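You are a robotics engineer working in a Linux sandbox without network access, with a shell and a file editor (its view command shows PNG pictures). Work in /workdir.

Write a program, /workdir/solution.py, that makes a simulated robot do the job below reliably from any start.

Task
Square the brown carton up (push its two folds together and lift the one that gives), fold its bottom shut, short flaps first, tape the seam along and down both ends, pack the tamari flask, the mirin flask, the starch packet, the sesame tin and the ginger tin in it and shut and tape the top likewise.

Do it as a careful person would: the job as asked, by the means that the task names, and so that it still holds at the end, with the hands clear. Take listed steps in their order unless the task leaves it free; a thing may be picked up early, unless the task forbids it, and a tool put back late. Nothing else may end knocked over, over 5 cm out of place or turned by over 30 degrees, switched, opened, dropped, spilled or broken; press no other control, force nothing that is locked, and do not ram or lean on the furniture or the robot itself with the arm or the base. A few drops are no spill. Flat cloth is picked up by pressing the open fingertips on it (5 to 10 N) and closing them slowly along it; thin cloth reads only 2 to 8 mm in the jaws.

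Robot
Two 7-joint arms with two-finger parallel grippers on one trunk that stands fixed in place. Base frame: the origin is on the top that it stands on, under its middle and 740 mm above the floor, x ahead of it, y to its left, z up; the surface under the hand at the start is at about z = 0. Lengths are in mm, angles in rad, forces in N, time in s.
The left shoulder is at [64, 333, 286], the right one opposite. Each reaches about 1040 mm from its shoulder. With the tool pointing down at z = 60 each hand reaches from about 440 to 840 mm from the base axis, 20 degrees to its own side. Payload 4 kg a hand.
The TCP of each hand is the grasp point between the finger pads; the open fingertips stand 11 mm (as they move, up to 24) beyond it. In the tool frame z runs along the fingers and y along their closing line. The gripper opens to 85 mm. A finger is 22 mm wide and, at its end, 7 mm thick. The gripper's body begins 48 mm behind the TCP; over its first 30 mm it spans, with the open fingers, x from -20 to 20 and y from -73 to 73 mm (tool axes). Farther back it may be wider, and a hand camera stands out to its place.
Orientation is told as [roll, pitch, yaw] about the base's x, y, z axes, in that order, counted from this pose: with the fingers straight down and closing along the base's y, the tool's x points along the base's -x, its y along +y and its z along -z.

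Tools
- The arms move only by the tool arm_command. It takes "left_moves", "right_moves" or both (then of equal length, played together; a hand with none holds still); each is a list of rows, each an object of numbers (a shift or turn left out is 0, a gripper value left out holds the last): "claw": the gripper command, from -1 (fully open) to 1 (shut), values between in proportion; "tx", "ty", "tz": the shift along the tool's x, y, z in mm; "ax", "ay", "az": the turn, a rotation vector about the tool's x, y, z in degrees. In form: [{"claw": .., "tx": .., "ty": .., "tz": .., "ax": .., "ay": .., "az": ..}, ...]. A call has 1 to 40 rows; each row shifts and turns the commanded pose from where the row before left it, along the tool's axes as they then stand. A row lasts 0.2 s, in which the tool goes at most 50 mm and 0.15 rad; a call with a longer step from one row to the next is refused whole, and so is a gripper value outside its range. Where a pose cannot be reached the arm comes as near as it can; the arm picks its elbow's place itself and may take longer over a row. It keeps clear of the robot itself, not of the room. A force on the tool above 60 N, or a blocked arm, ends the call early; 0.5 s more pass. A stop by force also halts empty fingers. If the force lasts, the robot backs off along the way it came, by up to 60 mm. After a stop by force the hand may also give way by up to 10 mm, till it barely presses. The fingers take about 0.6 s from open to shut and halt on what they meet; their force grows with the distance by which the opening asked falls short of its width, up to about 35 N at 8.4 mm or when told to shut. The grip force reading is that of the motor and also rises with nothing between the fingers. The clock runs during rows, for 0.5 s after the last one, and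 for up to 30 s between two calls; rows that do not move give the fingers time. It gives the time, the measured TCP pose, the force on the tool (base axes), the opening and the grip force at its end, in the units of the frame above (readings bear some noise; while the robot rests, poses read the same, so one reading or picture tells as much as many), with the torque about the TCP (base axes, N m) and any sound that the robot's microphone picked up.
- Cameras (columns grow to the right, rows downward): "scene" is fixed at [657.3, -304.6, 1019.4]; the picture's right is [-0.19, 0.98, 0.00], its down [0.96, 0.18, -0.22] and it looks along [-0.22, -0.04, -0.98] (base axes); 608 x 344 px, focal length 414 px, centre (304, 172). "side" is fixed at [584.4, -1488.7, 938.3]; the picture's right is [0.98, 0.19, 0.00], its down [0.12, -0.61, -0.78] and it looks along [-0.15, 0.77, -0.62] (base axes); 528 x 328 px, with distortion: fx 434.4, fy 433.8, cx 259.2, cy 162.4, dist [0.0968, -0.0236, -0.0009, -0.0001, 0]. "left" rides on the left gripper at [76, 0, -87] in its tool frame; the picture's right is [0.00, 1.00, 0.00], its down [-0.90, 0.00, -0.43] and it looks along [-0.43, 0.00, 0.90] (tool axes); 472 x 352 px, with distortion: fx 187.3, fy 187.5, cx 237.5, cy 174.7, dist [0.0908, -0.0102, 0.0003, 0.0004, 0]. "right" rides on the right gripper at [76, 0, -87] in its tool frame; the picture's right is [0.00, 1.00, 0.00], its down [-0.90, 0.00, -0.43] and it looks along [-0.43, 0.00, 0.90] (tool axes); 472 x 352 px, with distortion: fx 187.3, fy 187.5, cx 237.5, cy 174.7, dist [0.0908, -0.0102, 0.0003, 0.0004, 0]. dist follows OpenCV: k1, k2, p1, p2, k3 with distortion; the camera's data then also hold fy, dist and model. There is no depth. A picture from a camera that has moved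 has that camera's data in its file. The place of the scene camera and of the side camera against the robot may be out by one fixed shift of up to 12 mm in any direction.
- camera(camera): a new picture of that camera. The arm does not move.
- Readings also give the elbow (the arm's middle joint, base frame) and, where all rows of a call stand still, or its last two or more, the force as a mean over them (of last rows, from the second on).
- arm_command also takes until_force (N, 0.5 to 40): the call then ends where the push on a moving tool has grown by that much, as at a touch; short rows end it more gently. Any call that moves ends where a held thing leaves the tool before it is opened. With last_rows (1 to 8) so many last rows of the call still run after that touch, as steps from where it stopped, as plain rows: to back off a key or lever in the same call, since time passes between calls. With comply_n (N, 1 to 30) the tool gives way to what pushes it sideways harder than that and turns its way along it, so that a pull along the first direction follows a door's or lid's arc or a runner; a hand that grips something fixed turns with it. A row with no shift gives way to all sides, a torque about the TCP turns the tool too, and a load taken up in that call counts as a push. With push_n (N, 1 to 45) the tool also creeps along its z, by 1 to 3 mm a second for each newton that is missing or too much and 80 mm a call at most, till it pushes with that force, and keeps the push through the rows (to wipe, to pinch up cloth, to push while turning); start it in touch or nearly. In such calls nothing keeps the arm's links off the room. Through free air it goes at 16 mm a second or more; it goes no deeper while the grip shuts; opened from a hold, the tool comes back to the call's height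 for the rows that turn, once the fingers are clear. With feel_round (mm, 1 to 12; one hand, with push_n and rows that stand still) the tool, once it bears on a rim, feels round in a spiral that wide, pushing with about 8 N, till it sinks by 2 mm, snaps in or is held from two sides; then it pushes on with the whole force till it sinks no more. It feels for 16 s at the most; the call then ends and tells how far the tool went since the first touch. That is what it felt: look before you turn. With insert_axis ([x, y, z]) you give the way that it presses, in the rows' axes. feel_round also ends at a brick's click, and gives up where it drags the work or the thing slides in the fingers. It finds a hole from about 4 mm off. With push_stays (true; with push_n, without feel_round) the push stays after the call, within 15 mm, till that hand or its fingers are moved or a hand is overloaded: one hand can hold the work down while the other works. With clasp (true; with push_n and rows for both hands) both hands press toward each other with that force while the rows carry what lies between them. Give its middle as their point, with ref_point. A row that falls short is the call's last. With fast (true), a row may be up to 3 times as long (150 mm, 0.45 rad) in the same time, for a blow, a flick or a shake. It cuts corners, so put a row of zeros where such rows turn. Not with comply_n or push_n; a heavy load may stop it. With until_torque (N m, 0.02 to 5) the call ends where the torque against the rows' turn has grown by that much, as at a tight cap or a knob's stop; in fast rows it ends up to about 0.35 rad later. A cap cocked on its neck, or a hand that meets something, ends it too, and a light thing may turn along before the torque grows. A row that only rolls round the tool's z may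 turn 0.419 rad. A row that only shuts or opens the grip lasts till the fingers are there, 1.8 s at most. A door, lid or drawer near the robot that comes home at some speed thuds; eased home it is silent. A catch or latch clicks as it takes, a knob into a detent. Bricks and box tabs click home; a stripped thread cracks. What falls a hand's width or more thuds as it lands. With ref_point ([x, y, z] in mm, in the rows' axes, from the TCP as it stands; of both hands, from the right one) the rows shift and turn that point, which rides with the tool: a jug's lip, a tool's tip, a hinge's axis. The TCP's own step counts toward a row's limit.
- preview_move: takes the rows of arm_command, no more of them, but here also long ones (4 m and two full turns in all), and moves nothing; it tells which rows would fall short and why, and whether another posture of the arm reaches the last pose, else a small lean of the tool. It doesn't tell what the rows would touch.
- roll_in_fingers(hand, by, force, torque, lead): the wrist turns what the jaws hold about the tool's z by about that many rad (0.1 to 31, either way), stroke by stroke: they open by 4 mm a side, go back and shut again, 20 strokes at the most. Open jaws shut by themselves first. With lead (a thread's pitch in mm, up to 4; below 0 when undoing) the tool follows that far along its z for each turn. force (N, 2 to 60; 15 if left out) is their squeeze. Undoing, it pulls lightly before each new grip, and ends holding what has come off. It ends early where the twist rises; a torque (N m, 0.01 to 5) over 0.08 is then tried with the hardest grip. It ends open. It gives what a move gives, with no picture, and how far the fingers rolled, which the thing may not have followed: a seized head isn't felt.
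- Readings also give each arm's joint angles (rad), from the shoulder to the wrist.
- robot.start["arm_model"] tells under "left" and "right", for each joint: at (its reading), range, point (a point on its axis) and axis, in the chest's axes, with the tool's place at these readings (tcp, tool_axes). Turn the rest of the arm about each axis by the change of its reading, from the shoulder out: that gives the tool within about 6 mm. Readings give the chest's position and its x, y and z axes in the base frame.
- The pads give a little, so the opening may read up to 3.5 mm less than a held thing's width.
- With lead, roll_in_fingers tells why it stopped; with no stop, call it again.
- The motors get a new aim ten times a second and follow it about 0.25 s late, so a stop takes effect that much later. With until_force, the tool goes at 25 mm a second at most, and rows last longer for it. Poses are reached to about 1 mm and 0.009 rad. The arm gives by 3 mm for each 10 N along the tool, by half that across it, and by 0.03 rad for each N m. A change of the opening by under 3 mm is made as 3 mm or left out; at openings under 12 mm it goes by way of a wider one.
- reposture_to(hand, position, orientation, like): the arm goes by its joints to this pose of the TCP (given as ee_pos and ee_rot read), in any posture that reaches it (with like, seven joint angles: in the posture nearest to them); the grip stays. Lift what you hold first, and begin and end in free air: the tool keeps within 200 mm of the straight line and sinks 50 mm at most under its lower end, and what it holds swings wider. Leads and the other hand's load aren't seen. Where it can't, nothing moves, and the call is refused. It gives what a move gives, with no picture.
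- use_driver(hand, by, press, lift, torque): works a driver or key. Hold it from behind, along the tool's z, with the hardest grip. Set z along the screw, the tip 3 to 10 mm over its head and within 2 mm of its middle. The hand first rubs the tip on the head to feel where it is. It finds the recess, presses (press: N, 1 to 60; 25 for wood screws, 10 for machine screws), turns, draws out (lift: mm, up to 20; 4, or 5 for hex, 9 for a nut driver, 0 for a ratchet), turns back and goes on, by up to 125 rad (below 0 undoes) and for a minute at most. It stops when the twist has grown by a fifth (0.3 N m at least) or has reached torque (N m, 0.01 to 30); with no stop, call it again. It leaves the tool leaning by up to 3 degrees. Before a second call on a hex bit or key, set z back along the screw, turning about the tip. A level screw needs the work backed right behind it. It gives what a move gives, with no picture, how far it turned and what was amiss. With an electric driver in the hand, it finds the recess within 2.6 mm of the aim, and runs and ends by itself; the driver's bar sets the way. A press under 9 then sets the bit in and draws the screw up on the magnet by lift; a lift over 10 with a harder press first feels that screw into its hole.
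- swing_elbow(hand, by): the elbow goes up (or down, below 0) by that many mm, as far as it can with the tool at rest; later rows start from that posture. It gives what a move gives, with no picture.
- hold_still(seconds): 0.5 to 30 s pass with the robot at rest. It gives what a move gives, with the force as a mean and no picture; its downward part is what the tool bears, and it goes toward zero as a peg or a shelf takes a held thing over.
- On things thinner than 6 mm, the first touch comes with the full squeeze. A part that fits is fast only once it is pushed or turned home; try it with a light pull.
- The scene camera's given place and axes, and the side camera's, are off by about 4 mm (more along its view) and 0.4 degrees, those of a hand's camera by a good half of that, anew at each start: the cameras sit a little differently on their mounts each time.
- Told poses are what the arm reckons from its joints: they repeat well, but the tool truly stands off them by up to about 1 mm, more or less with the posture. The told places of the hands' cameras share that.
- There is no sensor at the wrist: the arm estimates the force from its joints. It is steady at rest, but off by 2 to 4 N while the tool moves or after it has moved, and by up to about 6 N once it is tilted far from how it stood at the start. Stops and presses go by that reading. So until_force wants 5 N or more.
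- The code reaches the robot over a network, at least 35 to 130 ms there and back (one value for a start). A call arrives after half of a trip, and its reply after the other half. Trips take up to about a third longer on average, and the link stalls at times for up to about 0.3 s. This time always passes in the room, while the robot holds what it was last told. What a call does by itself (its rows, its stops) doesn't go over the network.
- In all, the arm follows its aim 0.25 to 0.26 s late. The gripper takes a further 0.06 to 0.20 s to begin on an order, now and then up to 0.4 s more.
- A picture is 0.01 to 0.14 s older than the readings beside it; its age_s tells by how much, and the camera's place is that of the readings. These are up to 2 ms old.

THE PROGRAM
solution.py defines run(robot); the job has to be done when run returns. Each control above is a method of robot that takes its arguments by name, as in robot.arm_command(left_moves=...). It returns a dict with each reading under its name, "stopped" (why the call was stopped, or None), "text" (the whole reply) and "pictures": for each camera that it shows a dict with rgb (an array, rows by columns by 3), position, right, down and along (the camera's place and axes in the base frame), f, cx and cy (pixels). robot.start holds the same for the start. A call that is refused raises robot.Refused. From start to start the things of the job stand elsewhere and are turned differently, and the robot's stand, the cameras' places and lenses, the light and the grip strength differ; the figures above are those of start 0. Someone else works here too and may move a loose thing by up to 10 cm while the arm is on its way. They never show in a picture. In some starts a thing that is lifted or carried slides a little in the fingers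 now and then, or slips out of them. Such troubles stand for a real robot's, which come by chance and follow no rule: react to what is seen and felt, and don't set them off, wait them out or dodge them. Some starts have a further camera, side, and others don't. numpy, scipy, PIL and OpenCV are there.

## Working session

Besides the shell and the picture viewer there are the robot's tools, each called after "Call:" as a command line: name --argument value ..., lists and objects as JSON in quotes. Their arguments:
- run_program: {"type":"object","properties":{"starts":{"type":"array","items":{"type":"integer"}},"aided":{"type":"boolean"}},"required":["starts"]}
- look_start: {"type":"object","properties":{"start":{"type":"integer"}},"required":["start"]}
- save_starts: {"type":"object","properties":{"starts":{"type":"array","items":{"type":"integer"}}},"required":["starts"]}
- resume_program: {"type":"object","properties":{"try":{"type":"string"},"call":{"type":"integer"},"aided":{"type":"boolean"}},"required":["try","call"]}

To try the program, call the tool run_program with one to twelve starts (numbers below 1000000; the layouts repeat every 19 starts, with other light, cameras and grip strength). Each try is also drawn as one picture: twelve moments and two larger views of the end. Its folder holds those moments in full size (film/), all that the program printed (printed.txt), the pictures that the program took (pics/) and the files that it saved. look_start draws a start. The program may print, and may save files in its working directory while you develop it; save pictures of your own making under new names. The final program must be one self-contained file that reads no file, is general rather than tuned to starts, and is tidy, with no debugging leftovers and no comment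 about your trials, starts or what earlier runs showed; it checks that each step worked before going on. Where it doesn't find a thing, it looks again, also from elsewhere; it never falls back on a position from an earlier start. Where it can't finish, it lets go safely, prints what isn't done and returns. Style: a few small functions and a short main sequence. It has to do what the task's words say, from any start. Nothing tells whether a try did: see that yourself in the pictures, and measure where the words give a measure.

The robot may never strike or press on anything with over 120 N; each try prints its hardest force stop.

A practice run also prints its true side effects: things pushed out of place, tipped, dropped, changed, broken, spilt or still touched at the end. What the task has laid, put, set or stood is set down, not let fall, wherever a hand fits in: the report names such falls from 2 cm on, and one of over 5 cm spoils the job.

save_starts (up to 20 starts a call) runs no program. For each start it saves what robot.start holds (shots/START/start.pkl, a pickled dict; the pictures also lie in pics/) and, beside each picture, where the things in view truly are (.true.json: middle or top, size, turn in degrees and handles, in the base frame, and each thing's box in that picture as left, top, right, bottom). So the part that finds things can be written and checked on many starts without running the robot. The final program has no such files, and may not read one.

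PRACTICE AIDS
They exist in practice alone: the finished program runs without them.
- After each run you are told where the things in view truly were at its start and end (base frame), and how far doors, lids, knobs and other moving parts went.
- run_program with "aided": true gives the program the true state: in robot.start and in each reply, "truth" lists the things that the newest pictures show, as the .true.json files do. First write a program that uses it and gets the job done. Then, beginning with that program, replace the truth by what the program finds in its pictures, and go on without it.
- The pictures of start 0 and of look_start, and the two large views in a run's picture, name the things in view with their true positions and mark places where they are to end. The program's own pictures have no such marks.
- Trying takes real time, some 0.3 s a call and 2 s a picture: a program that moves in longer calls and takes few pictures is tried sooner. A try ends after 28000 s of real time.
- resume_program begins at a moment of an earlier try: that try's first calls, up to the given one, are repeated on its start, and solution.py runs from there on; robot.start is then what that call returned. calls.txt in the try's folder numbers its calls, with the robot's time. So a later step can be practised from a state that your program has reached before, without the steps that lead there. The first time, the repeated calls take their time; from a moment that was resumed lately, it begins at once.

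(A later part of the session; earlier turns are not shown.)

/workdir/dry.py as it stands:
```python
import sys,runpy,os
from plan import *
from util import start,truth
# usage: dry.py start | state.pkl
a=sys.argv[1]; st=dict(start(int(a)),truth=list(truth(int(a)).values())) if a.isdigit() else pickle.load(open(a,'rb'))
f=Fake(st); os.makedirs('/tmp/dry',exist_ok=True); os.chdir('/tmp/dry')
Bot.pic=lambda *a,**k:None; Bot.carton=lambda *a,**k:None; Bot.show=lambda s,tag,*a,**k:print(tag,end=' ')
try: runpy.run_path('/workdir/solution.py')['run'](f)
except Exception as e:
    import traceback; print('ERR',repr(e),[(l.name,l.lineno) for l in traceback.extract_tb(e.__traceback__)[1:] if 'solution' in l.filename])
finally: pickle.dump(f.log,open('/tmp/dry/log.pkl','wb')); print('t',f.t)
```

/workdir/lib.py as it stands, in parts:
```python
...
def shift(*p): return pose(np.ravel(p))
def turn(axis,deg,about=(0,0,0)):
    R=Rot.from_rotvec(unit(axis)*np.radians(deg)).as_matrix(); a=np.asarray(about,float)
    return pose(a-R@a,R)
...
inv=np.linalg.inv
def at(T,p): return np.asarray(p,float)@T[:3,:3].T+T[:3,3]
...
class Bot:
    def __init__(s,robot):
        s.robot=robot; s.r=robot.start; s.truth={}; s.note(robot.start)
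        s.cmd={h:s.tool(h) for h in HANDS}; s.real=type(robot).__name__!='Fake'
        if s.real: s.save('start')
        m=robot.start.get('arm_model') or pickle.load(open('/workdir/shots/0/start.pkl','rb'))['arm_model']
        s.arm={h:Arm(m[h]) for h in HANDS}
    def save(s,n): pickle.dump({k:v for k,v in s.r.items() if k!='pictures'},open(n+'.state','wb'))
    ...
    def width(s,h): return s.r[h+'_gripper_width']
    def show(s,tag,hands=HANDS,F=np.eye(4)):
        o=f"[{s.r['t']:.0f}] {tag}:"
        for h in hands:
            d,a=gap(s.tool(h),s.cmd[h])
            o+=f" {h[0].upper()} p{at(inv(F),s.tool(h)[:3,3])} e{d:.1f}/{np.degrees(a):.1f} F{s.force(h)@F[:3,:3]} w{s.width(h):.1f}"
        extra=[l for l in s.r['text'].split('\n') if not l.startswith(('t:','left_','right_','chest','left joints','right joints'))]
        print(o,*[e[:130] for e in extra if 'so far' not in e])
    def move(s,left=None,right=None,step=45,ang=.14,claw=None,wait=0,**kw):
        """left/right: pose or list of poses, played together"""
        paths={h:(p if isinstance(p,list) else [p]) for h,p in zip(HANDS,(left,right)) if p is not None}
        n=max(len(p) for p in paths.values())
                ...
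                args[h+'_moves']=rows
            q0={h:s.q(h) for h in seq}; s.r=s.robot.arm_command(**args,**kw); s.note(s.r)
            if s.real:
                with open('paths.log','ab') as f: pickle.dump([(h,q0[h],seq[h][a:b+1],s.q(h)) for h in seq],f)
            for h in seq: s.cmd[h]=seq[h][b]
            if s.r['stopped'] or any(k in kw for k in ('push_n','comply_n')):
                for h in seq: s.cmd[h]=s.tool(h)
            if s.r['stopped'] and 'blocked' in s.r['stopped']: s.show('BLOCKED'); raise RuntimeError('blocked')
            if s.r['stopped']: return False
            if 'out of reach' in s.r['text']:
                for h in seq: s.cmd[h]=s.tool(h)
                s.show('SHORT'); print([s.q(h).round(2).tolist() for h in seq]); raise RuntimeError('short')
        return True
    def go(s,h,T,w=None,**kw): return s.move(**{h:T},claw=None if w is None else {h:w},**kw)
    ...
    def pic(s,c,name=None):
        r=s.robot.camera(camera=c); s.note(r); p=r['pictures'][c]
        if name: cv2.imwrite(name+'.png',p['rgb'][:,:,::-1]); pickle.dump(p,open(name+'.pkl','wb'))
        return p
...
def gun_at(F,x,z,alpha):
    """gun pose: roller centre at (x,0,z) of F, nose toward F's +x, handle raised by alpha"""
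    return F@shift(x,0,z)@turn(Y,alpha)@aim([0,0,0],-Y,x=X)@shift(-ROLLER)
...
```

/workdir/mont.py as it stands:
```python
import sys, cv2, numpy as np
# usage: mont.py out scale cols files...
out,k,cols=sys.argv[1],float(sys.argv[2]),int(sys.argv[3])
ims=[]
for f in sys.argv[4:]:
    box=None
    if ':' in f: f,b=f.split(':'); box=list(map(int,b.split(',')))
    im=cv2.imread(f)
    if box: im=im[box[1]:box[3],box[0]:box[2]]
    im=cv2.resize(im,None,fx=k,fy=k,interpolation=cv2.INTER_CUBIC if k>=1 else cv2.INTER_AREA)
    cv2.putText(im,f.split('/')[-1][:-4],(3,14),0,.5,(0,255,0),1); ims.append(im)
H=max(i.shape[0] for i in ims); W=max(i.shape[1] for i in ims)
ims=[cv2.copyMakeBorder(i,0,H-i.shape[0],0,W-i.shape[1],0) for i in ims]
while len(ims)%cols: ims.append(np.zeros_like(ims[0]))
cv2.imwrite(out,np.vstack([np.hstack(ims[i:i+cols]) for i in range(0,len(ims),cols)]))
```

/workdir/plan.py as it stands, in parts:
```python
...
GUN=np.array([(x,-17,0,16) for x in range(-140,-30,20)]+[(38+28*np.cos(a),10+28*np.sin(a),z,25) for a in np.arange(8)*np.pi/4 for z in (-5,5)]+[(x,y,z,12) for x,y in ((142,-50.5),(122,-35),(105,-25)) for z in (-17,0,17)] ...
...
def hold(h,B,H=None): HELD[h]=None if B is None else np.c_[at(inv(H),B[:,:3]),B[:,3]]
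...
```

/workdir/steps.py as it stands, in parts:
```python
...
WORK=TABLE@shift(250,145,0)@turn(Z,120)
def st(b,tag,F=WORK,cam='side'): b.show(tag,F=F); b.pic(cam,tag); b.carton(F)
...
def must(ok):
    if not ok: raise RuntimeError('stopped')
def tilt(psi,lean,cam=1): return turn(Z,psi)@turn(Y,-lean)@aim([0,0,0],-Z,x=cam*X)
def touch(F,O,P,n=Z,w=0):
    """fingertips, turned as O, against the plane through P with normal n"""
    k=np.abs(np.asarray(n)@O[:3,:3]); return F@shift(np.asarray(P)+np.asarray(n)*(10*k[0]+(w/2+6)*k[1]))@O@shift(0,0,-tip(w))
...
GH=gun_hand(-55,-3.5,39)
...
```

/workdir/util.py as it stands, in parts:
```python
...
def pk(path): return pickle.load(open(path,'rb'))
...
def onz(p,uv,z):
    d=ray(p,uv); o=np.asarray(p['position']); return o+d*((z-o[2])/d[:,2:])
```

Call:
resume_program --try "041_start3" --call 87 --aided true

```text
start 3: the program ran to its end; ended at 188 s after 17 calls; force stops 0; side effects: carton back bottom is still touched; carton front bottom is still touched; tape gun is still touched; picture: runs/042_start3/film.png
truly, at the start (base frame, mm): brown carton middle [422.0, -502.0, 2.0], turned -53.0 degrees; tamari flask middle [211.0, -491.0, 17.0], turned -105.0 degrees; brown carton inside top [389.0, -527.0, 74.0], turned -53.0 degrees; mirin flask middle [281.0, -375.0, 17.0], turned -45.0 degrees; starch packet middle [331.0, -287.0, 18.0], turned 30.0 degrees; sesame tin middle [398.0, -211.0, 19.0], turned -22.0 degrees; ginger tin middle [503.0, -323.0, 20.0], turned -163.0 degrees; brown carton left wall middle [404.0, -478.0, 8.0], turned to 2.0 degrees (shut 90.0, open 0.0); brown carton left bottom flap middle [340.0, -526.0, 8.0], turned to 0.0 degrees (shut 90.0, open 0.0);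 brown carton left top flap middle [468.0, -430.0, 8.0], turned to 0.0 degrees (shut 90.0, open 0.0); brown carton front bottom flap middle [355.0, -552.0, 2.0], turned to 0.0 degrees (shut 90.0, open 0.0); brown carton front top flap middle [490.0, -452.0, 2.0], turned to 0.0 degrees (shut 90.0, open 0.0); brown carton back wall middle [506.0, -614.0, 11.0], turned to 178.0 degrees (shut 90.0, open 0.0); brown carton back bottom flap middle [439.0, -664.0, 11.0], turned to 0.0 degrees (shut 90.0, open 0.0); brown carton back top flap middle [573.0, -564.0, 11.0], turned to 0.0 degrees (shut 90.0, open 0.0); brown carton right wall middle [524.0, -639.0, 4.0], turned to 2.0 degrees (shut 90.0, open 0.0)
truly, at the end (base frame, mm): brown carton middle [193.0, -93.0, 119.0], turned -102.0 degrees; tamari flask middle [211.0, -491.0, 17.0], turned -105.0 degrees; brown carton inside top [263.0, -108.0, 161.0], turned -102.0 degrees; mirin flask middle [281.0, -375.0, 17.0], turned -45.0 degrees; starch packet middle [331.0, -287.0, 18.0], turned 30.0 degrees; sesame tin middle [398.0, -211.0, 19.0], turned -22.0 degrees; ginger tin middle [503.0, -323.0, 20.0], turned -163.0 degrees; brown carton back bottom flap middle [298.0, -119.0, 167.0], turned to 90.3 degrees (shut 90.0, open 0.0); brown carton front bottom flap middle [228.0, -100.0, 167.0], turned to 90.3 degrees (shut 90.0, open 0.0); brown carton right bottom flap middle [250.0, -175.0, 163.0], turned to 90.0 degrees (shut 90.0, open 0.0); red tape gun middle [278.0, -23.0, 329.0], turned 78.0 degrees; brown carton back wall middle [333.0, -127.0, 119.0], turned to 91.8 degrees (shut 90.0, open 0.0); brown carton right wall middle [242.0, -209.0, 119.0], turned to 88.2 degrees (shut 90.0, open 0.0); brown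 carton back top flap middle [331.0, -126.0, 35.0], turned to 2.7 degrees (shut 90.0, open 0.0); brown carton right top flap middle [242.0, -209.0, 39.0], turned to 0.2 degrees (shut 90.0, open 0.0); brown carton front top flap middle [192.0, -93.0, 35.0], turned to -1.4 degrees (shut 90.0, open 0.0)
truly, parts that move: brown carton left wall turns from 90 (shut) to 0 (open) degrees: 2 at the start, 2 to 88.2 on the way, 88.2 at the end; brown carton left bottom flap turns from 90 (shut) to 0 (open) degrees: 0 at the start, 0 to 90 on the way, 90 at the end; brown carton left top flap turns from 90 (shut) to 0 (open) degrees: 0 at the start, 0 to 0 on the way, 0 at the end; brown carton front bottom flap turns from 90 (shut) to 0 (open) degrees: 0 at the start, 0 to 90.3 on the way, 90.3 at the end; brown carton front top flap turns from 90 (shut) to 0 (open) degrees: 0 at the start, -1.4 to 0 on the way, -1.4 at the end; brown carton back wall turns from 90 (shut) to 0 (open) degrees: 178 at the start, 91.8 to 178 on the way, 91.8 at the end; brown carton back bottom flap turns from 90 (shut) to 0 (open) degrees: 0 at the start, 0 to 90.3 on the way, 90.3 at the end; brown carton back top flap turns from 90 (shut) to 0 (open) degrees: 0 at the start, 0 to 2.7 on the way, 2.7 at the end
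[174] a: L p[-23.6  -3.8 188.5] e5.0/0.1 F[ 0.5  0.7 10.4] w66.0 R p[149.7   3.9 313.5] e1.6/0.4 F[-0.9 -2.  -2. ] w22.0
    gun [171.4   0.5 263. ] [171.3   0.8 260.1] 82.0 90 []
[176] b: L p[-23.6  -3.8 188.5] e5.0/0.0 F[ 0.5  0.7 10.3] w66.0 R p[127.9   4.9 313.8] e1.6/0.0 F[ 0.4 -1.9 -3. ] w22.0
    gun [149.8   1.  263. ] [149.7   1.4 260.5] 78.0 90 []
[178] c: L p[-23.9  -3.8 188.5] e5.0/0.1 F[-0.   0.5 10.4] w66.0 R p[124.5   3.8 314.3] e1.2/0.9 F[ 3.6 -1.4 -3.8] w22.0
    gun [146.9   0.4 264. ] [147.    0.2 261.3] 78.0 90 []
[180] d: L p[-24.   -3.9 188.5] e5.0/0.1 F[-0.1  0.6 10.3] w66.0 R p[124.1   4.1 349. ] e1.0/0.8 F[ 1.5 -1.5 -2.8] w22.0
    gun [146.9   0.4 299. ] [146.5   0.4 296. ] 76.0 90 []
[184] e: L p[-23.9  -3.8 188.5] e5.0/0.1 F[-0.1  0.5 10.3] w66.0 R p[119.    4.  374.5] e1.3/0.4 F[-0.  -1.2 -3.7] w22.0
    gun [140.6   1.1 324. ] [140.4   0.7 321. ] 80.0 90 []
[188] f: L p[-23.9  -3.8 188.4] e4.9/0.0 F[-0.1  0.5 10.1] w66.4 R p[ 57.4   4.4 377.2] e2.9/0.1 F[-0.1 -0.2  0.8] w22.0 heard: rip, rip
    gun [ 83.3   1.2 329. ] [ 83.6   1.  326. ] 78.0 90 []
[188] g: L p[-23.9  -3.8 188.4] e4.9/0.0 F[-0.1  0.5 10.1] w66.4 R p[ 57.4   4.4 377.2] e2.9/0.1 F[-0.1 -0.2  0.8] w22.0 heard: rip, rip
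   carton [ -2.8  69.8 119. ] [200.0, 96.0, 4.0] yaw -102.0 tilt 90  bbf=90 btf=3 bw=92 fbf=90 lbf=90 rbf=90 rtf=0 rw=88
```

```bash
cd /workdir; python mont.py v/m.png 1 3 runs/042_start3/{a,c,d,e,f}.png runs/042_start3/g.png:50,0,520,328
```

```text
(no output)
```

View /workdir/v/m.png

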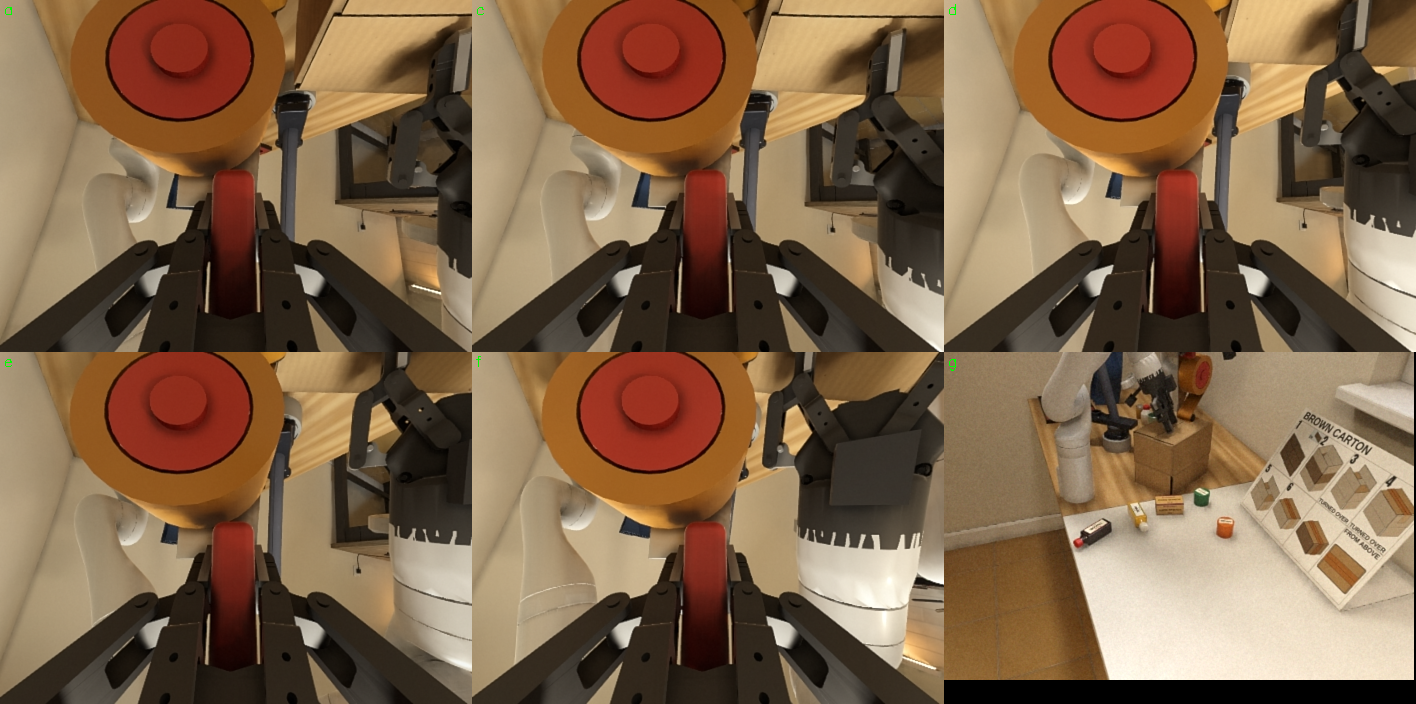

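```bash
cd /workdir; python - <<'EOF'
s=open('lib.py').read()
s=s.replace("            if s.real:\n                with open('paths.log'","            for l in s.r['text'].split('\\n'):\n                if l.startswith('heard'): print('      ',l)\n            if s.real:\n                with open('paths.log'")
s=s.replace("('t:','left_',","('t:','heard','left_',")
open('lib.py','w').write(s)
EOF
cat > solution.py <<'EOF'
import sys; sys.path.insert(0,'/workdir')
from steps import *
def run(robot):
    b=Bot(robot); F=WORK@shift(-34,9,0)@turn(Z,3); H=GH; hold(R,GUN,H); top=169
    b.cmd[L]=shift(0,0,-5)@b.cmd[L]
    def g(x,z,a,**kw): must(b.go(R,gun_at(F,x,top+z,a)@H,**kw))
    def s(tag): b.show(tag,[R],F=F); print('      torque',np.array(b.r['right_wrist_torque'])@F[:3,:3]*1000 if b.real else '')
    g(135,30,85); g(135,-65,85); s('a')
    for x in (116,112,108,104,100): g(x,-65,85,step=4,wait=3); s(f'x{x}')
    for z in (-55,-45,-35,-25,-15): g(100,z,85,step=5,wait=3); s(f'z{z}')
    b.pic('scene','s1'); st(b,'g',F)
    g(150,-15,85,step=5,wait=3); s('off'); b.pic('scene','s2'); b.pic(R,'r2'); b.save('end')
EOF
python dry.py runs/041_start3/end.state
```

```text
   ! 0 r.joint 21 [0.21, 0.75, -0.87, 1.06, -0.31, 1.83, -1.21]
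a       torque 
x116       torque 
x112       torque 
x108       torque 
x104       torque 
x100       torque 
z-55       torque 
z-45       torque 
z-35       torque 
z-25       torque 
z-15       torque 
g    ! 12 r.wall 14
off       torque 
t 20.299999999999972
```

Call:
resume_program --try "041_start3" --call 87 --aided true

```text
start 3: the program ran to its end; ended at 194 s after 17 calls; force stops 0; side effects: carton back bottom is still touched; carton front bottom is still touched; tape gun is still touched; picture: runs/043_start3/film.png
truly, at the start (base frame, mm): brown carton middle [422.0, -502.0, 2.0], turned -53.0 degrees; tamari flask middle [211.0, -491.0, 17.0], turned -105.0 degrees; brown carton inside top [389.0, -527.0, 74.0], turned -53.0 degrees; mirin flask middle [281.0, -375.0, 17.0], turned -45.0 degrees; starch packet middle [331.0, -287.0, 18.0], turned 30.0 degrees; sesame tin middle [398.0, -211.0, 19.0], turned -22.0 degrees; ginger tin middle [503.0, -323.0, 20.0], turned -163.0 degrees; brown carton left wall middle [404.0, -478.0, 8.0], turned to 2.0 degrees (shut 90.0, open 0.0); brown carton left bottom flap middle [340.0, -526.0, 8.0], turned to 0.0 degrees (shut 90.0, open 0.0); brown carton left top flap middle [468.0, -430.0, 8.0], turned to 0.0 degrees (shut 90.0, open 0.0); brown carton front bottom flap middle [355.0, -552.0, 2.0], turned to 0.0 degrees (shut 90.0, open 0.0); brown carton front top flap middle [490.0, -452.0, 2.0], turned to 0.0 degrees (shut 90.0, open 0.0); brown carton back wall middle [506.0, -614.0, 11.0], turned to 178.0 degrees (shut 90.0, open 0.0); brown carton back bottom flap middle [439.0, -664.0, 11.0], turned to 0.0 degrees (shut 90.0, open 0.0); brown carton back top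 flap middle [573.0, -564.0, 11.0], turned to 0.0 degrees (shut 90.0, open 0.0); brown carton right wall middle [524.0, -639.0, 4.0], turned to 2.0 degrees (shut 90.0, open 0.0)
truly, at the end (base frame, mm): brown carton middle [193.0, -95.0, 119.0], turned -102.0 degrees; tamari flask middle [211.0, -491.0, 17.0], turned -105.0 degrees; brown carton inside top [263.0, -110.0, 161.0], turned -102.0 degrees; mirin flask middle [281.0, -375.0, 17.0], turned -45.0 degrees; starch packet middle [331.0, -287.0, 18.0], turned 30.0 degrees; sesame tin middle [398.0, -211.0, 19.0], turned -22.0 degrees; ginger tin middle [503.0, -323.0, 20.0], turned -163.0 degrees; brown carton back bottom flap middle [297.0, -121.0, 167.0], turned to 90.0 degrees (shut 90.0, open 0.0); brown carton front bottom flap middle [228.0, -102.0, 167.0], turned to 90.3 degrees (shut 90.0, open 0.0); brown carton right bottom flap middle [250.0, -177.0, 163.0], turned to 89.9 degrees (shut 90.0, open 0.0); red tape gun middle [300.0, 78.0, 303.0], turned 75.0 degrees; brown carton left bottom flap middle [275.0, -47.0, 163.0], turned to 89.9 degrees (shut 90.0, open 0.0); brown carton back wall middle [332.0, -128.0, 119.0], turned to 91.6 degrees (shut 90.0, open 0.0); brown carton right wall middle [241.0, -211.0, 119.0], turned to 88.4 degrees (shut 90.0, open 0.0); brown carton left wall middle [284.0, -12.0, 119.0], turned to 88.4 degrees (shut 90.0, open 0.0); brown carton back top flap middle [331.0, -128.0, 35.0], turned to 2.3 degrees (shut 90.0, open 0.0)
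truly, parts that move: brown carton left wall turns from 90 (shut) to 0 (open) degrees: 2 at the start, 2 to 88.4 on the way, 88.4 at the end; brown carton left bottom flap turns from 90 (shut) to 0 (open) degrees: 0 at the start, 0 to 90 on the way, 89.9 at the end; brown carton left top flap turns from 90 (shut) to 0 (open) degrees: 0 at the start, 0 to 0 on the way, 0 at the end; brown carton front bottom flap turns from 90 (shut) to 0 (open) degrees: 0 at the start, 0 to 90.3 on the way, 90.3 at the end; brown carton front top flap turns from 90 (shut) to 0 (open) degrees: 0 at the start, 0 to 0 on the way, 0 at the end; brown carton back wall turns from 90 (shut) to 0 (open) degrees: 178 at the start, 91.6 to 178 on the way, 91.6 at the end; brown carton back bottom flap turns from 90 (shut) to 0 (open) degrees: 0 at the start, 0 to 90.1 on the way, 90 at the end; brown carton back top flap turns from 90 (shut) to 0 (open) degrees: 0 at the start, 0 to 2.7 on the way, 2.3 at the end
[174] a: R p[149.7   4.3 303.3] e1.7/0.3 F[-1.2 -0.8 -2.2] w22.0
      torque [-88.6  32.3  80. ]
[176] x116: R p[130.8   4.4 303.5] e1.7/0.3 F[-0.  -1.7 -3.1] w22.0
      torque [-82.4   2.9 100. ]
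[178] x112: R p[127.3   4.4 303.3] e1.2/0.2 F[ 1.8 -1.4 -3.8] w22.0
      torque [ 135.  -298.5  210. ]
[179] x108: R p[124.6   4.1 303.4] e0.8/0.8 F[ 2.6 -1.9 -4.2] w22.0
      torque [ 158.  -743.4   80. ]
[181] x104: R p[121.    4.7 303.7] e1.5/1.3 F[ 4.6 -1.2 -3.7] w22.0
      torque [ 112.4 -865.5  120. ]
[182] x100: R p[116.8   3.8 304.2] e1.2/1.6 F[ 5.1 -1.5 -3.8] w22.4
      torque [ 202.3 -999.8  -20. ]
[184] z-55: R p[116.4   3.8 313.6] e0.6/1.6 F[ 5.8 -1.  -4.2] w22.4
      torque [  76.6 -985.6  140. ]
       heard: rip
[185] z-45: R p[116.9   4.4 323.5] e1.2/1.4 F[ 4.4 -1.8 -3.7] w22.4
      torque [  34.2 -882.2  -80. ]
       heard: rip
[187] z-35: R p[116.4   4.4 333.7] e1.1/1.6 F[ 4.7 -1.6 -3.8] w22.4
      torque [  91.6 -767.7   40. ]
[188] z-25: R p[116.5   4.1 344. ] e1.1/1.5 F[ 4.4 -0.1 -3.5] w22.4
      torque [   -4.6 -1084.7   130. ]
       heard: rip
[190] z-15: R p[116.1   4.3 353.5] e0.9/1.5 F[ 3.7 -0.  -5.1] w22.4
      torque [  -17.9 -1118.2  -170. ]
[190] g: L p[-25.3  -3.5 188.4] e5.2/0.3 F[-2.5 -0.   8.8] w66.8 R p[116.1   4.3 353.5] e0.9/1.5 F[ 3.7 -0.  -5.1] w22.4
   carton [ -4.8  69.3 119. ] [200.0, 96.0, 4.0] yaw -102.0 tilt 90  bbf=90 btf=2 bw=92 fbf=90 lbf=90 rbf=90 rtf=0 rw=88
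[194] off: R p[164.4   4.3 353.7] e2.1/0.4 F[-1.3 -2.8 -3.6] w22.0
      torque [130.5 -84.7 -40. ]
```

```bash
cd /workdir; python mont.py v/m.png 3 3 runs/043_start3/s1.png:340,0,500,140 runs/043_start3/s2.png:340,0,500,140 runs/043_start3/r2.png:220,0,400,140; ls runs/043_start3/ runs/043_start3/film
```

```text
runs/043_start3/:
calls.txt
end.state
film
film.png
g.pkl
g.png
paths.log
pics
printed.txt
r2.pkl
r2.png
s1.pkl
s1.png
s2.pkl
s2.png
solution.py
start.state

runs/043_start3/film:
00_172s.png
01_172s.png
02_182s.png
03_182s.png
04_182s.png
05_190s.png
06_190s.png
07_194s.png
08_194s.png
09_194s.png
10_194s.png
11_194s.png
```

View /workdir/runs/043_start3/film.png

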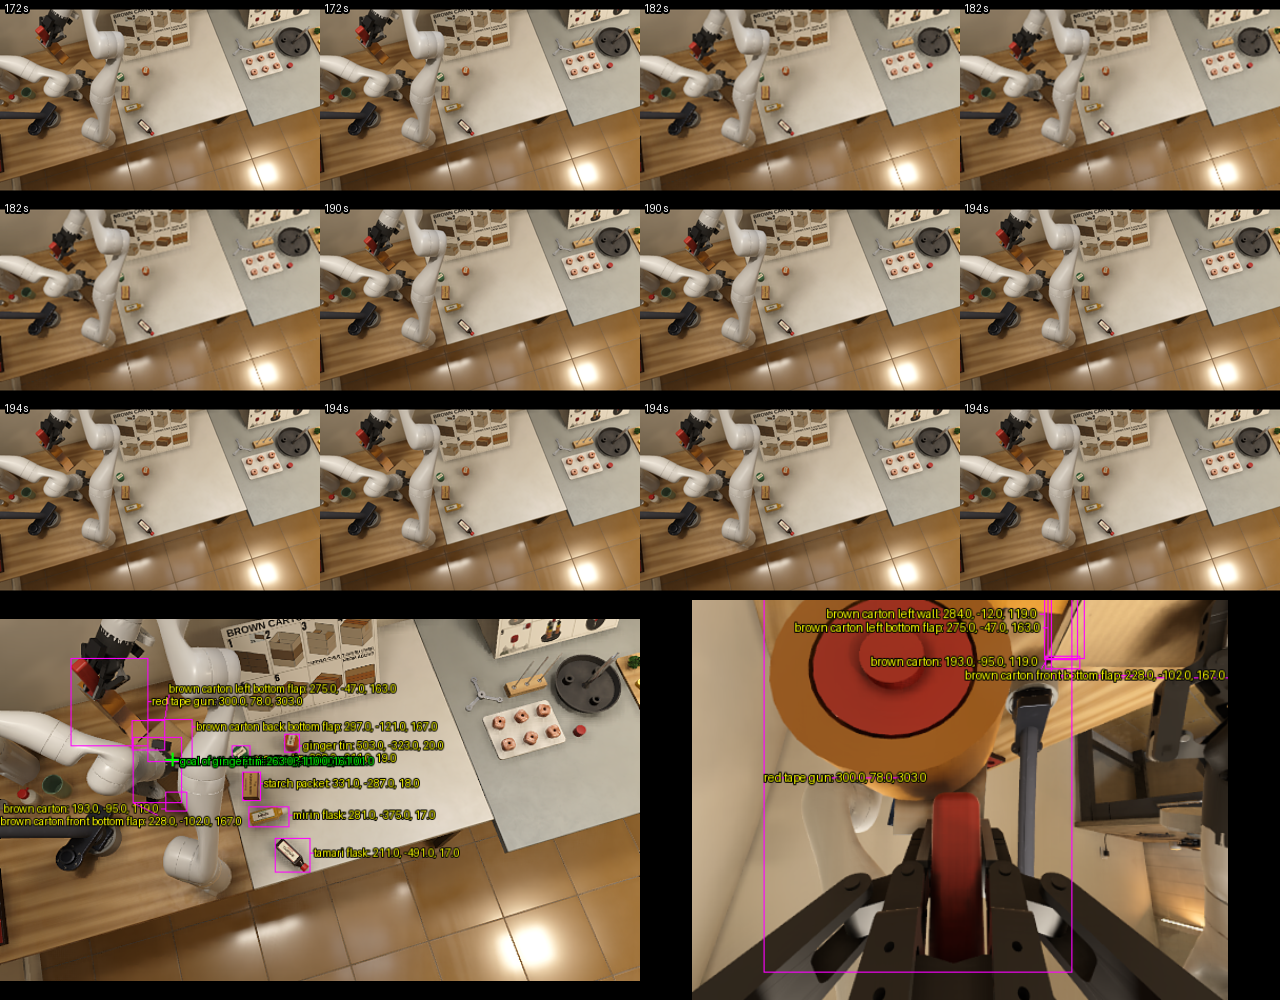

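```bash
cd /workdir; cat > solution.py <<'EOF'
import sys; sys.path.insert(0,'/workdir')
from steps import *
def run(robot):
    b=Bot(robot); F=WORK@shift(-36,9,0)@turn(Z,3); H=GH; hold(R,GUN,H); top=169
    b.cmd[L]=shift(0,0,-5)@b.cmd[L]
    P=lambda x,z,a: gun_at(F,x,top+z,a)@H
    def g(*p,**kw): must(b.go(R,[P(*k) for k in p],**kw))
    def s(tag): b.show(tag,F=F); print('      torque',np.array(b.r['right_wrist_torque'])@F[:3,:3]*1000 if b.real else '')
    g((135,30,85),(135,-65,85)); g((100,-65,85),step=5,wait=3); s('wall')
    g((100,-5,85),(98,2,85),(60,2,80),step=5); s('top')
    OL=tilt(300,25,-1)
    b.go(L,[shift(0,0,30)@b.cmd[L],touch(F,OL,[-40,110,top+50],w=65)]); b.pic(L,'l1'); s('free')
    g((-95,0,35),step=6,ang=.03); s('near'); st(b,'near',F)
    OL=tilt(300,25,-1)
    b.go(L,[touch(F,OL,[50,60,top+50],w=65),touch(F,OL,[50,0,top+30],w=65)]); b.pic(L,'l2'); b.go(L,touch(F,OL,[50,0,top-4],w=65),step=8,wait=2); s('hold')
    g((-106,0,35),(-114,-4,35),(-113,-12,35),(-108,-18,35),step=3); s('corner')
    g((-108,-62,35),step=5); s('down'); st(b,'down',F); b.save('end')
    for a in (45,55,65,75): g((-108-(a-45)*.3,-62,a),ang=.04,wait=2); s(f'a{a}')
    st(b,'cut',F)
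    g((-150,-55,65),step=5); s('off'); st(b,'off',F)
EOF
python dry.py runs/041_start3/end.state | grep -v '^ *torque *$' | sed 's/ *torque//'
```

```text
   ! 0 r.joint 21 [0.2, 0.75, -0.87, 1.06, -0.31, 1.83, -1.21]
wall 
top 
free 
near 
near hold 
   ! 8 r.joint 23 [-1.26, 0.81, -1.07, 1.87, -0.08, 1.81, 0.26]
corner 
down 
down a45 
a55 
   ! 12 r.arms 25
a65 
   ! 13 r.arms 7
a75 
cut    ! 14 r.arms 11
off 
off t 41.70000000000003
```

Call:
resume_program --try "041_start3" --call 87 --aided true

```text
start 3: the program ran to its end; ended at 216 s after 21 calls; force stops 0; side effects: carton front bottom is still touched; tape gun is still touched; picture: runs/044_start3/film.png
truly, at the start (base frame, mm): brown carton middle [422.0, -502.0, 2.0], turned -53.0 degrees; tamari flask middle [211.0, -491.0, 17.0], turned -105.0 degrees; brown carton inside top [389.0, -527.0, 74.0], turned -53.0 degrees; mirin flask middle [281.0, -375.0, 17.0], turned -45.0 degrees; starch packet middle [331.0, -287.0, 18.0], turned 30.0 degrees; sesame tin middle [398.0, -211.0, 19.0], turned -22.0 degrees; ginger tin middle [503.0, -323.0, 20.0], turned -163.0 degrees; brown carton left wall middle [404.0, -478.0, 8.0], turned to 2.0 degrees (shut 90.0, open 0.0); brown carton left bottom flap middle [340.0, -526.0, 8.0], turned to 0.0 degrees (shut 90.0, open 0.0); brown carton left top flap middle [468.0, -430.0, 8.0], turned to 0.0 degrees (shut 90.0, open 0.0); brown carton front bottom flap middle [355.0, -552.0, 2.0], turned to 0.0 degrees (shut 90.0, open 0.0); brown carton front top flap middle [490.0, -452.0, 2.0], turned to 0.0 degrees (shut 90.0, open 0.0); brown carton back wall middle [506.0, -614.0, 11.0], turned to 178.0 degrees (shut 90.0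, open 0.0); brown carton back bottom flap middle [439.0, -664.0, 11.0], turned to 0.0 degrees (shut 90.0, open 0.0); brown carton back top flap middle [573.0, -564.0, 11.0], turned to 0.0 degrees (shut 90.0, open 0.0); brown carton right wall middle [524.0, -639.0, 4.0], turned to 2.0 degrees (shut 90.0, open 0.0)
truly, at the end (base frame, mm): brown carton middle [222.0, -102.0, 119.0], turned -81.0 degrees; tamari flask middle [211.0, -491.0, 17.0], turned -105.0 degrees; brown carton inside top [294.0, -90.0, 160.0], turned -81.0 degrees; mirin flask middle [281.0, -375.0, 17.0], turned -45.0 degrees; starch packet middle [331.0, -287.0, 18.0], turned 30.0 degrees; sesame tin middle [398.0, -211.0, 19.0], turned -22.0 degrees; ginger tin middle [503.0, -323.0, 20.0], turned -163.0 degrees; brown carton front bottom flap middle [258.0, -96.0, 166.0], turned to 90.3 degrees (shut 90.0, open 0.0); brown carton left bottom flap middle [283.0, -27.0, 162.0], turned to 90.0 degrees (shut 90.0, open 0.0); brown carton back bottom flap middle [330.0, -87.0, 165.0], turned to 90.2 degrees (shut 90.0, open 0.0); red tape gun middle [238.0, -275.0, 277.0], turned 36.0 degrees; brown carton left wall middle [277.0, 9.0, 118.0], turned to 88.8 degrees (shut 90.0, open 0.0); brown carton right bottom flap middle [305.0, -157.0, 162.0], turned to 90.0 degrees (shut 90.0, open 0.0); brown carton back wall middle [365.0, -82.0, 116.0], turned to 91.2 degrees (shut 90.0, open 0.0); brown carton right wall middle [310.0, -193.0, 118.0], turned to 88.8 degrees (shut 90.0, open 0.0); brown carton front top flap middle [221.0, -102.0, 35.0], turned to 0.1 degrees (shut 90.0, open 0.0)
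truly, parts that move: brown carton left wall turns from 90 (shut) to 0 (open) degrees: 2 at the start, 2 to 88.8 on the way, 88.8 at the end; brown carton left bottom flap turns from 90 (shut) to 0 (open) degrees: 0 at the start, 0 to 90 on the way, 90 at the end; brown carton left top flap turns from 90 (shut) to 0 (open) degrees: 0 at the start, 0 to 0 on the way, 0 at the end; brown carton front bottom flap turns from 90 (shut) to 0 (open) degrees: 0 at the start, 0 to 90.4 on the way, 90.3 at the end; brown carton front top flap turns from 90 (shut) to 0 (open) degrees: 0 at the start, -0.8 to 0.3 on the way, 0.1 at the end; brown carton back wall turns from 90 (shut) to 0 (open) degrees: 178 at the start, 91.2 to 178 on the way, 91.2 at the end; brown carton back bottom flap turns from 90 (shut) to 0 (open) degrees: 0 at the start, 0 to 90.3 on the way, 90.2 at the end; brown carton back top flap turns from 90 (shut) to 0 (open) degrees: 0 at the start, 0 to 16.6 on the way, 16.2 at the end
  -199.2   90. ]
       heard: rip, rip, rip
       heard: snap
[195] near: L p[-29.4  38.5 222. ] e0.1/0.1 F[-0.3 -1.  -0.4] w65.2 R p[-237.2    6.   312.5] e4.0/1.1 F[-0.4 -0.7  1.4] w22.4
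      torque [-186.9 -274.9  170. ]
[195] near: L p[-29.4  38.5 222. ] e0.1/0.1 F[-0.3 -1.  -0.4] w65.2 R p[-237.2    6.   312.5] e4.0/1.1 F[-0.4 -0.7  1.4] w22.4
   carton [ -3.2  71.2 119. ] [200.0, 96.0, 4.0] yaw -102.0 tilt 90  bbf=90 bw=91 fbf=90 ftf=0 lbf=90 rbf=90 rtf=0 rw=89
[198] hold: L p[ 45.9   5.7 188.6] e4.1/0.2 F[ 0.8 -0.3  9.2] w66.0 R p[-237.1    6.2  312.7] e4.3/0.9 F[-0.7 -0.8  1.7] w22.4
      torque [-187.5 -223.9  140. ]
[202] corner: L p[ 48.7   4.6 188.3] e4.6/0.3 F[ 4.8 -1.4 10. ] w66.4 R p[-253.5    7.8  297.3] e8.0/0.6 F[-12.2   1.5   7.3] w22.0
      torque [  20.6 -241.   110. ]
[204] down: L p[ 48.4   4.  188.3] e4.7/0.4 F[ 4.  -2.6 10.1] w66.4 R p[-251.    9.  253.] e7.9/2.1 F[-6.4  2.9  6.4] w26.8
      torque [ -449.5 -1107.7   150. ]
[204] down: L p[ 48.4   4.  188.3] e4.7/0.4 F[ 4.  -2.6 10.1] w66.4 R p[-251.    9.  253.] e7.9/2.1 F[-6.4  2.9  6.4] w26.8
   carton [  1.   51.6 119. ] [200.0, 96.0, 4.0] yaw -90.0 tilt 90  bbf=90 btf=8 bw=91 fbf=90 ftf=-0 lbf=90 lw=89 rw=89
[206] a45: L p[ 48.3   3.6 188.1] e4.8/0.4 F[ 4.1 -3.5  9.9] w66.0 R p[-224.6    8.5  276. ] e7.9/1.3 F[-9.5  2.4  9. ] w27.6
      torque [-396.8 -922.7  140. ]
[208] a55: L p[ 47.5   3.5 188.1] e4.5/0.4 F[ 2.4 -4.   8.8] w66.0 R p[-197.1    8.3  294.9] e8.8/1.3 F[-7.7  3.8 10.3] w28.1
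      torque [-338.1 -910.2  120. ]
[210] a65: L p[ 46.4   4.1 187.7] e3.7/0.3 F[ 0.9 -3.5  8.2] w66.0 R p[-166.9    8.2  306.1] e7.9/1.4 F[-2.8  3.1  6.2] w28.1
      torque [-287.5 -715.4   90. ]
[212] a75: L p[ 45.1   6.5 187.7] e3.4/0.4 F[0.  0.3 7.8] w66.0 R p[-135.7    6.7  309.6] e4.9/0.4 F[ 0.1 -1.  -2.9] w22.0
      torque [117.  219.1 290. ]
[212] cut: L p[ 45.1   6.5 187.7] e3.4/0.4 F[0.  0.3 7.8] w66.0 R p[-135.7    6.7  309.6] e4.9/0.4 F[ 0.1 -1.  -2.9] w22.0
   carton [ -3.6  39.4 119. ] [200.0, 96.0, 4.0] yaw -81.0 tilt 91  bbf=90 bw=91 fbf=90 ftf=0 lbf=90 lw=89 rbf=90 rw=89
[215] off: L p[ 45.1   6.5 187.7] e3.4/0.3 F[0.2 0.4 7.8] w66.0 R p[-203.3    6.7  309.6] e4.3/0.6 F[-0.1  0.6 -2.1] w22.0
      torque [-286.1  143.7   60. ]
[215] off: L p[ 45.1   6.5 187.7] e3.4/0.3 F[0.2 0.4 7.8] w66.0 R p[-203.3    6.7  309.6] e4.3/0.6 F[-0.1  0.6 -2.1] w22.0
   carton [ -3.6  39.4 119. ] [200.0, 96.0, 4.0] yaw -81.0 tilt 91  bbf=90 bw=91 fbf=90 ftf=0 lbf=90 lw=89 rbf=90 rw=89
```

```bash
cd /workdir; head -14 runs/044_start3/printed.txt; python mont.py v/m.png 1 3 runs/044_start3/{l1,l2}.png; python mont.py v/m2.png 3 3 runs/044_start3/{near,down,off}.png:140,0,300,150; python -c "
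import cv2,numpy as np
a=cv2.imread('v/m.png'); b=cv2.imread('v/m2.png'); w=max(a.shape[1],b.shape[1]); f=lambda i:cv2.copyMakeBorder(i,0,0,0,w-i.shape[1],0); cv2.imwrite('v/m.png',np.vstack([f(a),f(b)]))"
```

```text
[176] wall: L p[-23.3  -3.6 188.4] e5.2/0.3 F[-2.3 -0.3  9. ] w66.4 R p[117.6   3.8 303.7] e1.5/2.0 F[ 5.4 -1.8 -4.3] w22.4
      torque [  155.5 -1020.    130. ]
       heard: rip, rip, rip
[182] top: L p[-23.2  -3.5 188.1] e4.9/0.4 F[-2.3  0.2  8.5] w66.8 R p[ 58.1   5.4 376.5] e6.0/0.4 F[-0.1 -2.2  9.4] w22.0
      torque [  66.3 -456.2   10. ]
[183] free: L p[-29.3  38.6 222. ] e0.0/0.0 F[ 0.3 -1.5  0.4] w65.2 R p[ 58.    5.8 376.9] e6.5/0.3 F[-1.7 -1.5 -1.2] w22.0 stopped in row 3 (left hand): the held thing left the tool; the commanded pose is now the measured one
      torque [  73.  -199.2   90. ]
       heard: rip, rip, rip
       heard: snap
[195] near: L p[-29.4  38.5 222. ] e0.1/0.1 F[-0.3 -1.  -0.4] w65.2 R p[-237.2    6.   312.5] e4.0/1.1 F[-0.4 -0.7  1.4] w22.4
      torque [-186.9 -274.9  170. ]
[195] near: L p[-29.4  38.5 222. ] e0.1/0.1 F[-0.3 -1.  -0.4] w65.2 R p[-237.2    6.   312.5] e4.0/1.1 F[-0.4 -0.7  1.4] w22.4
   carton [ -3.2  71.2 119. ] [200.0, 96.0, 4.0] yaw -102.0 tilt 90  bbf=90 bw=91 fbf=90 ftf=0 lbf=90 rbf=90 rtf=0 rw=89
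[198] hold: L p[ 45.9   5.7 188.6] e4.1/0.2 F[ 0.8 -0.3  9.2] w66.0 R p[-237.1    6.2  312.7] e4.3/0.9 F[-0.7 -0.8  1.7] w22.4
```

View /workdir/v/m.png

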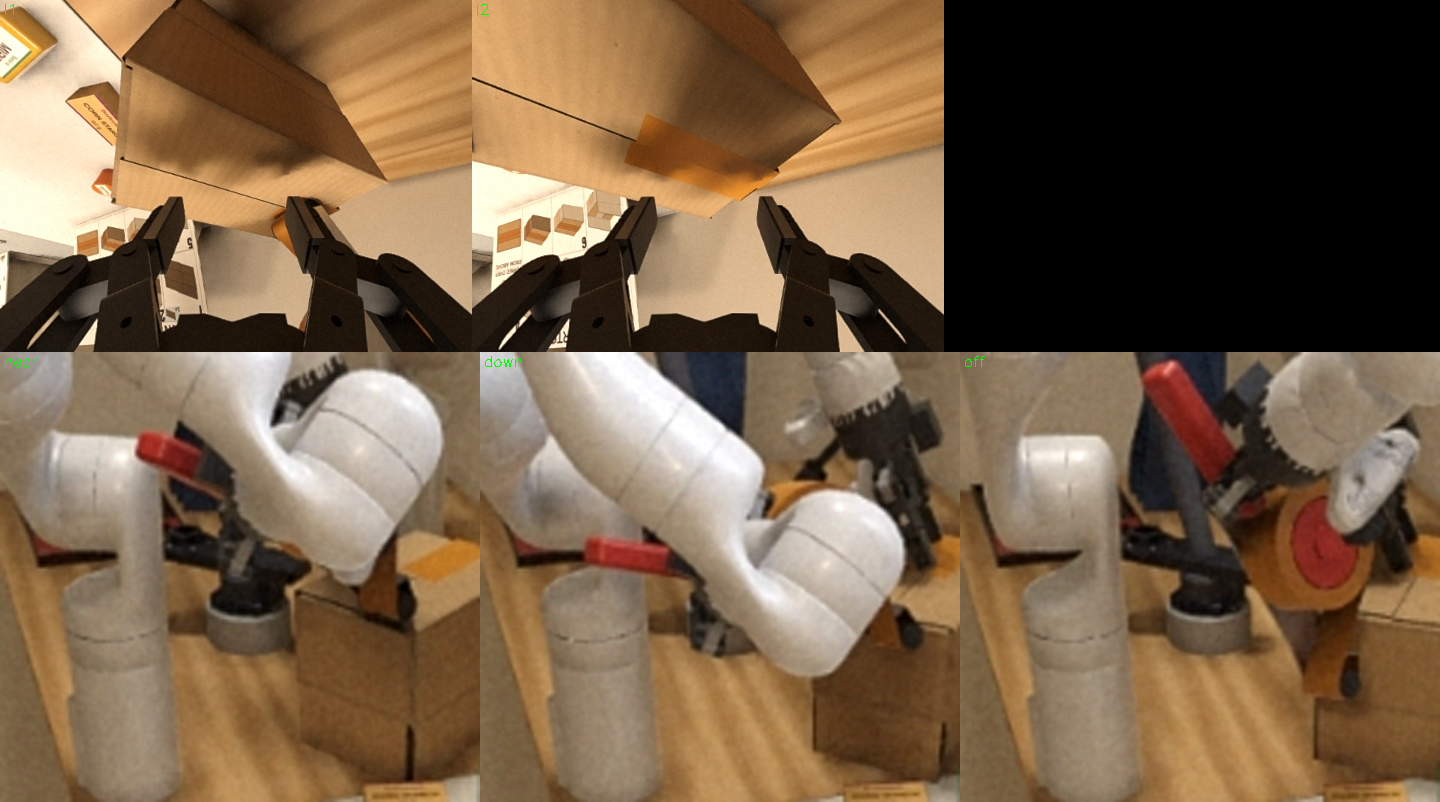

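```bash
cd /workdir; python - <<'EOF'
from steps import *
from util import *
F=WORK@shift(-36,9,0)@turn(Z,3)
p=pk('runs/044_start3/l2.pkl'); print(at(inv(F),onz(p,[(174,114),(154,160),(306,171),(268,198),(166,140),(2,78)],169)))
s=open('lib.py').read()
s=s.replace("            if s.r['stopped']: return False\n","""            if s.r['stopped'] and 'left the tool' in s.r['stopped'] and not any(s.width(h)>15 and s.r[h+'_grip_force']>10 for h in seq):
                print('   (left the tool)'); return s.move(**{h:seq[h][-1] for h in seq},step=step,ang=ang,**kw)
            if s.r['stopped']: return False
""")
open('lib.py','w').write(s)
EOF
cat > solution.py <<'EOF'
import sys; sys.path.insert(0,'/workdir')
from steps import *
def run(robot):
    b=Bot(robot); F=WORK@shift(-36,9,0)@turn(Z,3); H=GH; hold(R,GUN,H); top=169
    b.cmd[L]=shift(0,0,-5)@b.cmd[L]; now=[np.array([135,30,85.])]
    P=lambda x,z,a: gun_at(F,x,top+z,a)@H
    def g(*p,step=5,**kw):
        path=[]
        for k in p:
            k=np.array(k,float); d=k-now[0]; n=int(max(np.hypot(*d[:2])/step,abs(d[2])/2))+1; path+=[P(*(now[0]+d*(i+1)/n)) for i in range(n)]; now[0]=k
        must(b.go(R,path,**kw))
    def s(tag): b.show(tag,[R],F=F)
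    g((135,30,85),(135,-65,85),step=30); g((100,-65,85),wait=3); s('wall')
    g((100,-5,85),(98,4,85),(60,4,80)); s('top')
    OL=tilt(300,25,-1)
    b.go(L,shift(0,0,30)@b.cmd[L]); b.go(L,touch(F,OL,[40,130,top+60],w=65)); s('free')
    for x in range(40,-101,-20): g((x,4,80-(60-x)*.28)); s(f'x{x}')
    b.go(L,touch(F,OL,[40,50,top+80],w=65)); b.pic(L,'l1'); b.save('end')
EOF
python dry.py runs/041_start3/end.state
```

```text
[[ -7.2  25.4 169. ]
 [ -9.4 -19.7 169. ]
 [ 95.9  27.  169. ]
 [ 94.2 -19.3 169. ]
 [ -6.5   3.7 169. ]
 [-79.    2.5 169. ]]
   ! 0 r.joint 21 [0.2, 0.75, -0.87, 1.06, -0.31, 1.83, -1.21]
wall top    ! 4 l.mast 15
free x40 x20 x0 x-20 x-40 x-60 x-80    ! 12 r.joint 24 [-1.24, 0.78, -1.08, 1.88, -0.12, 1.8, 0.24]
x-100 t 24.199999999999967
```

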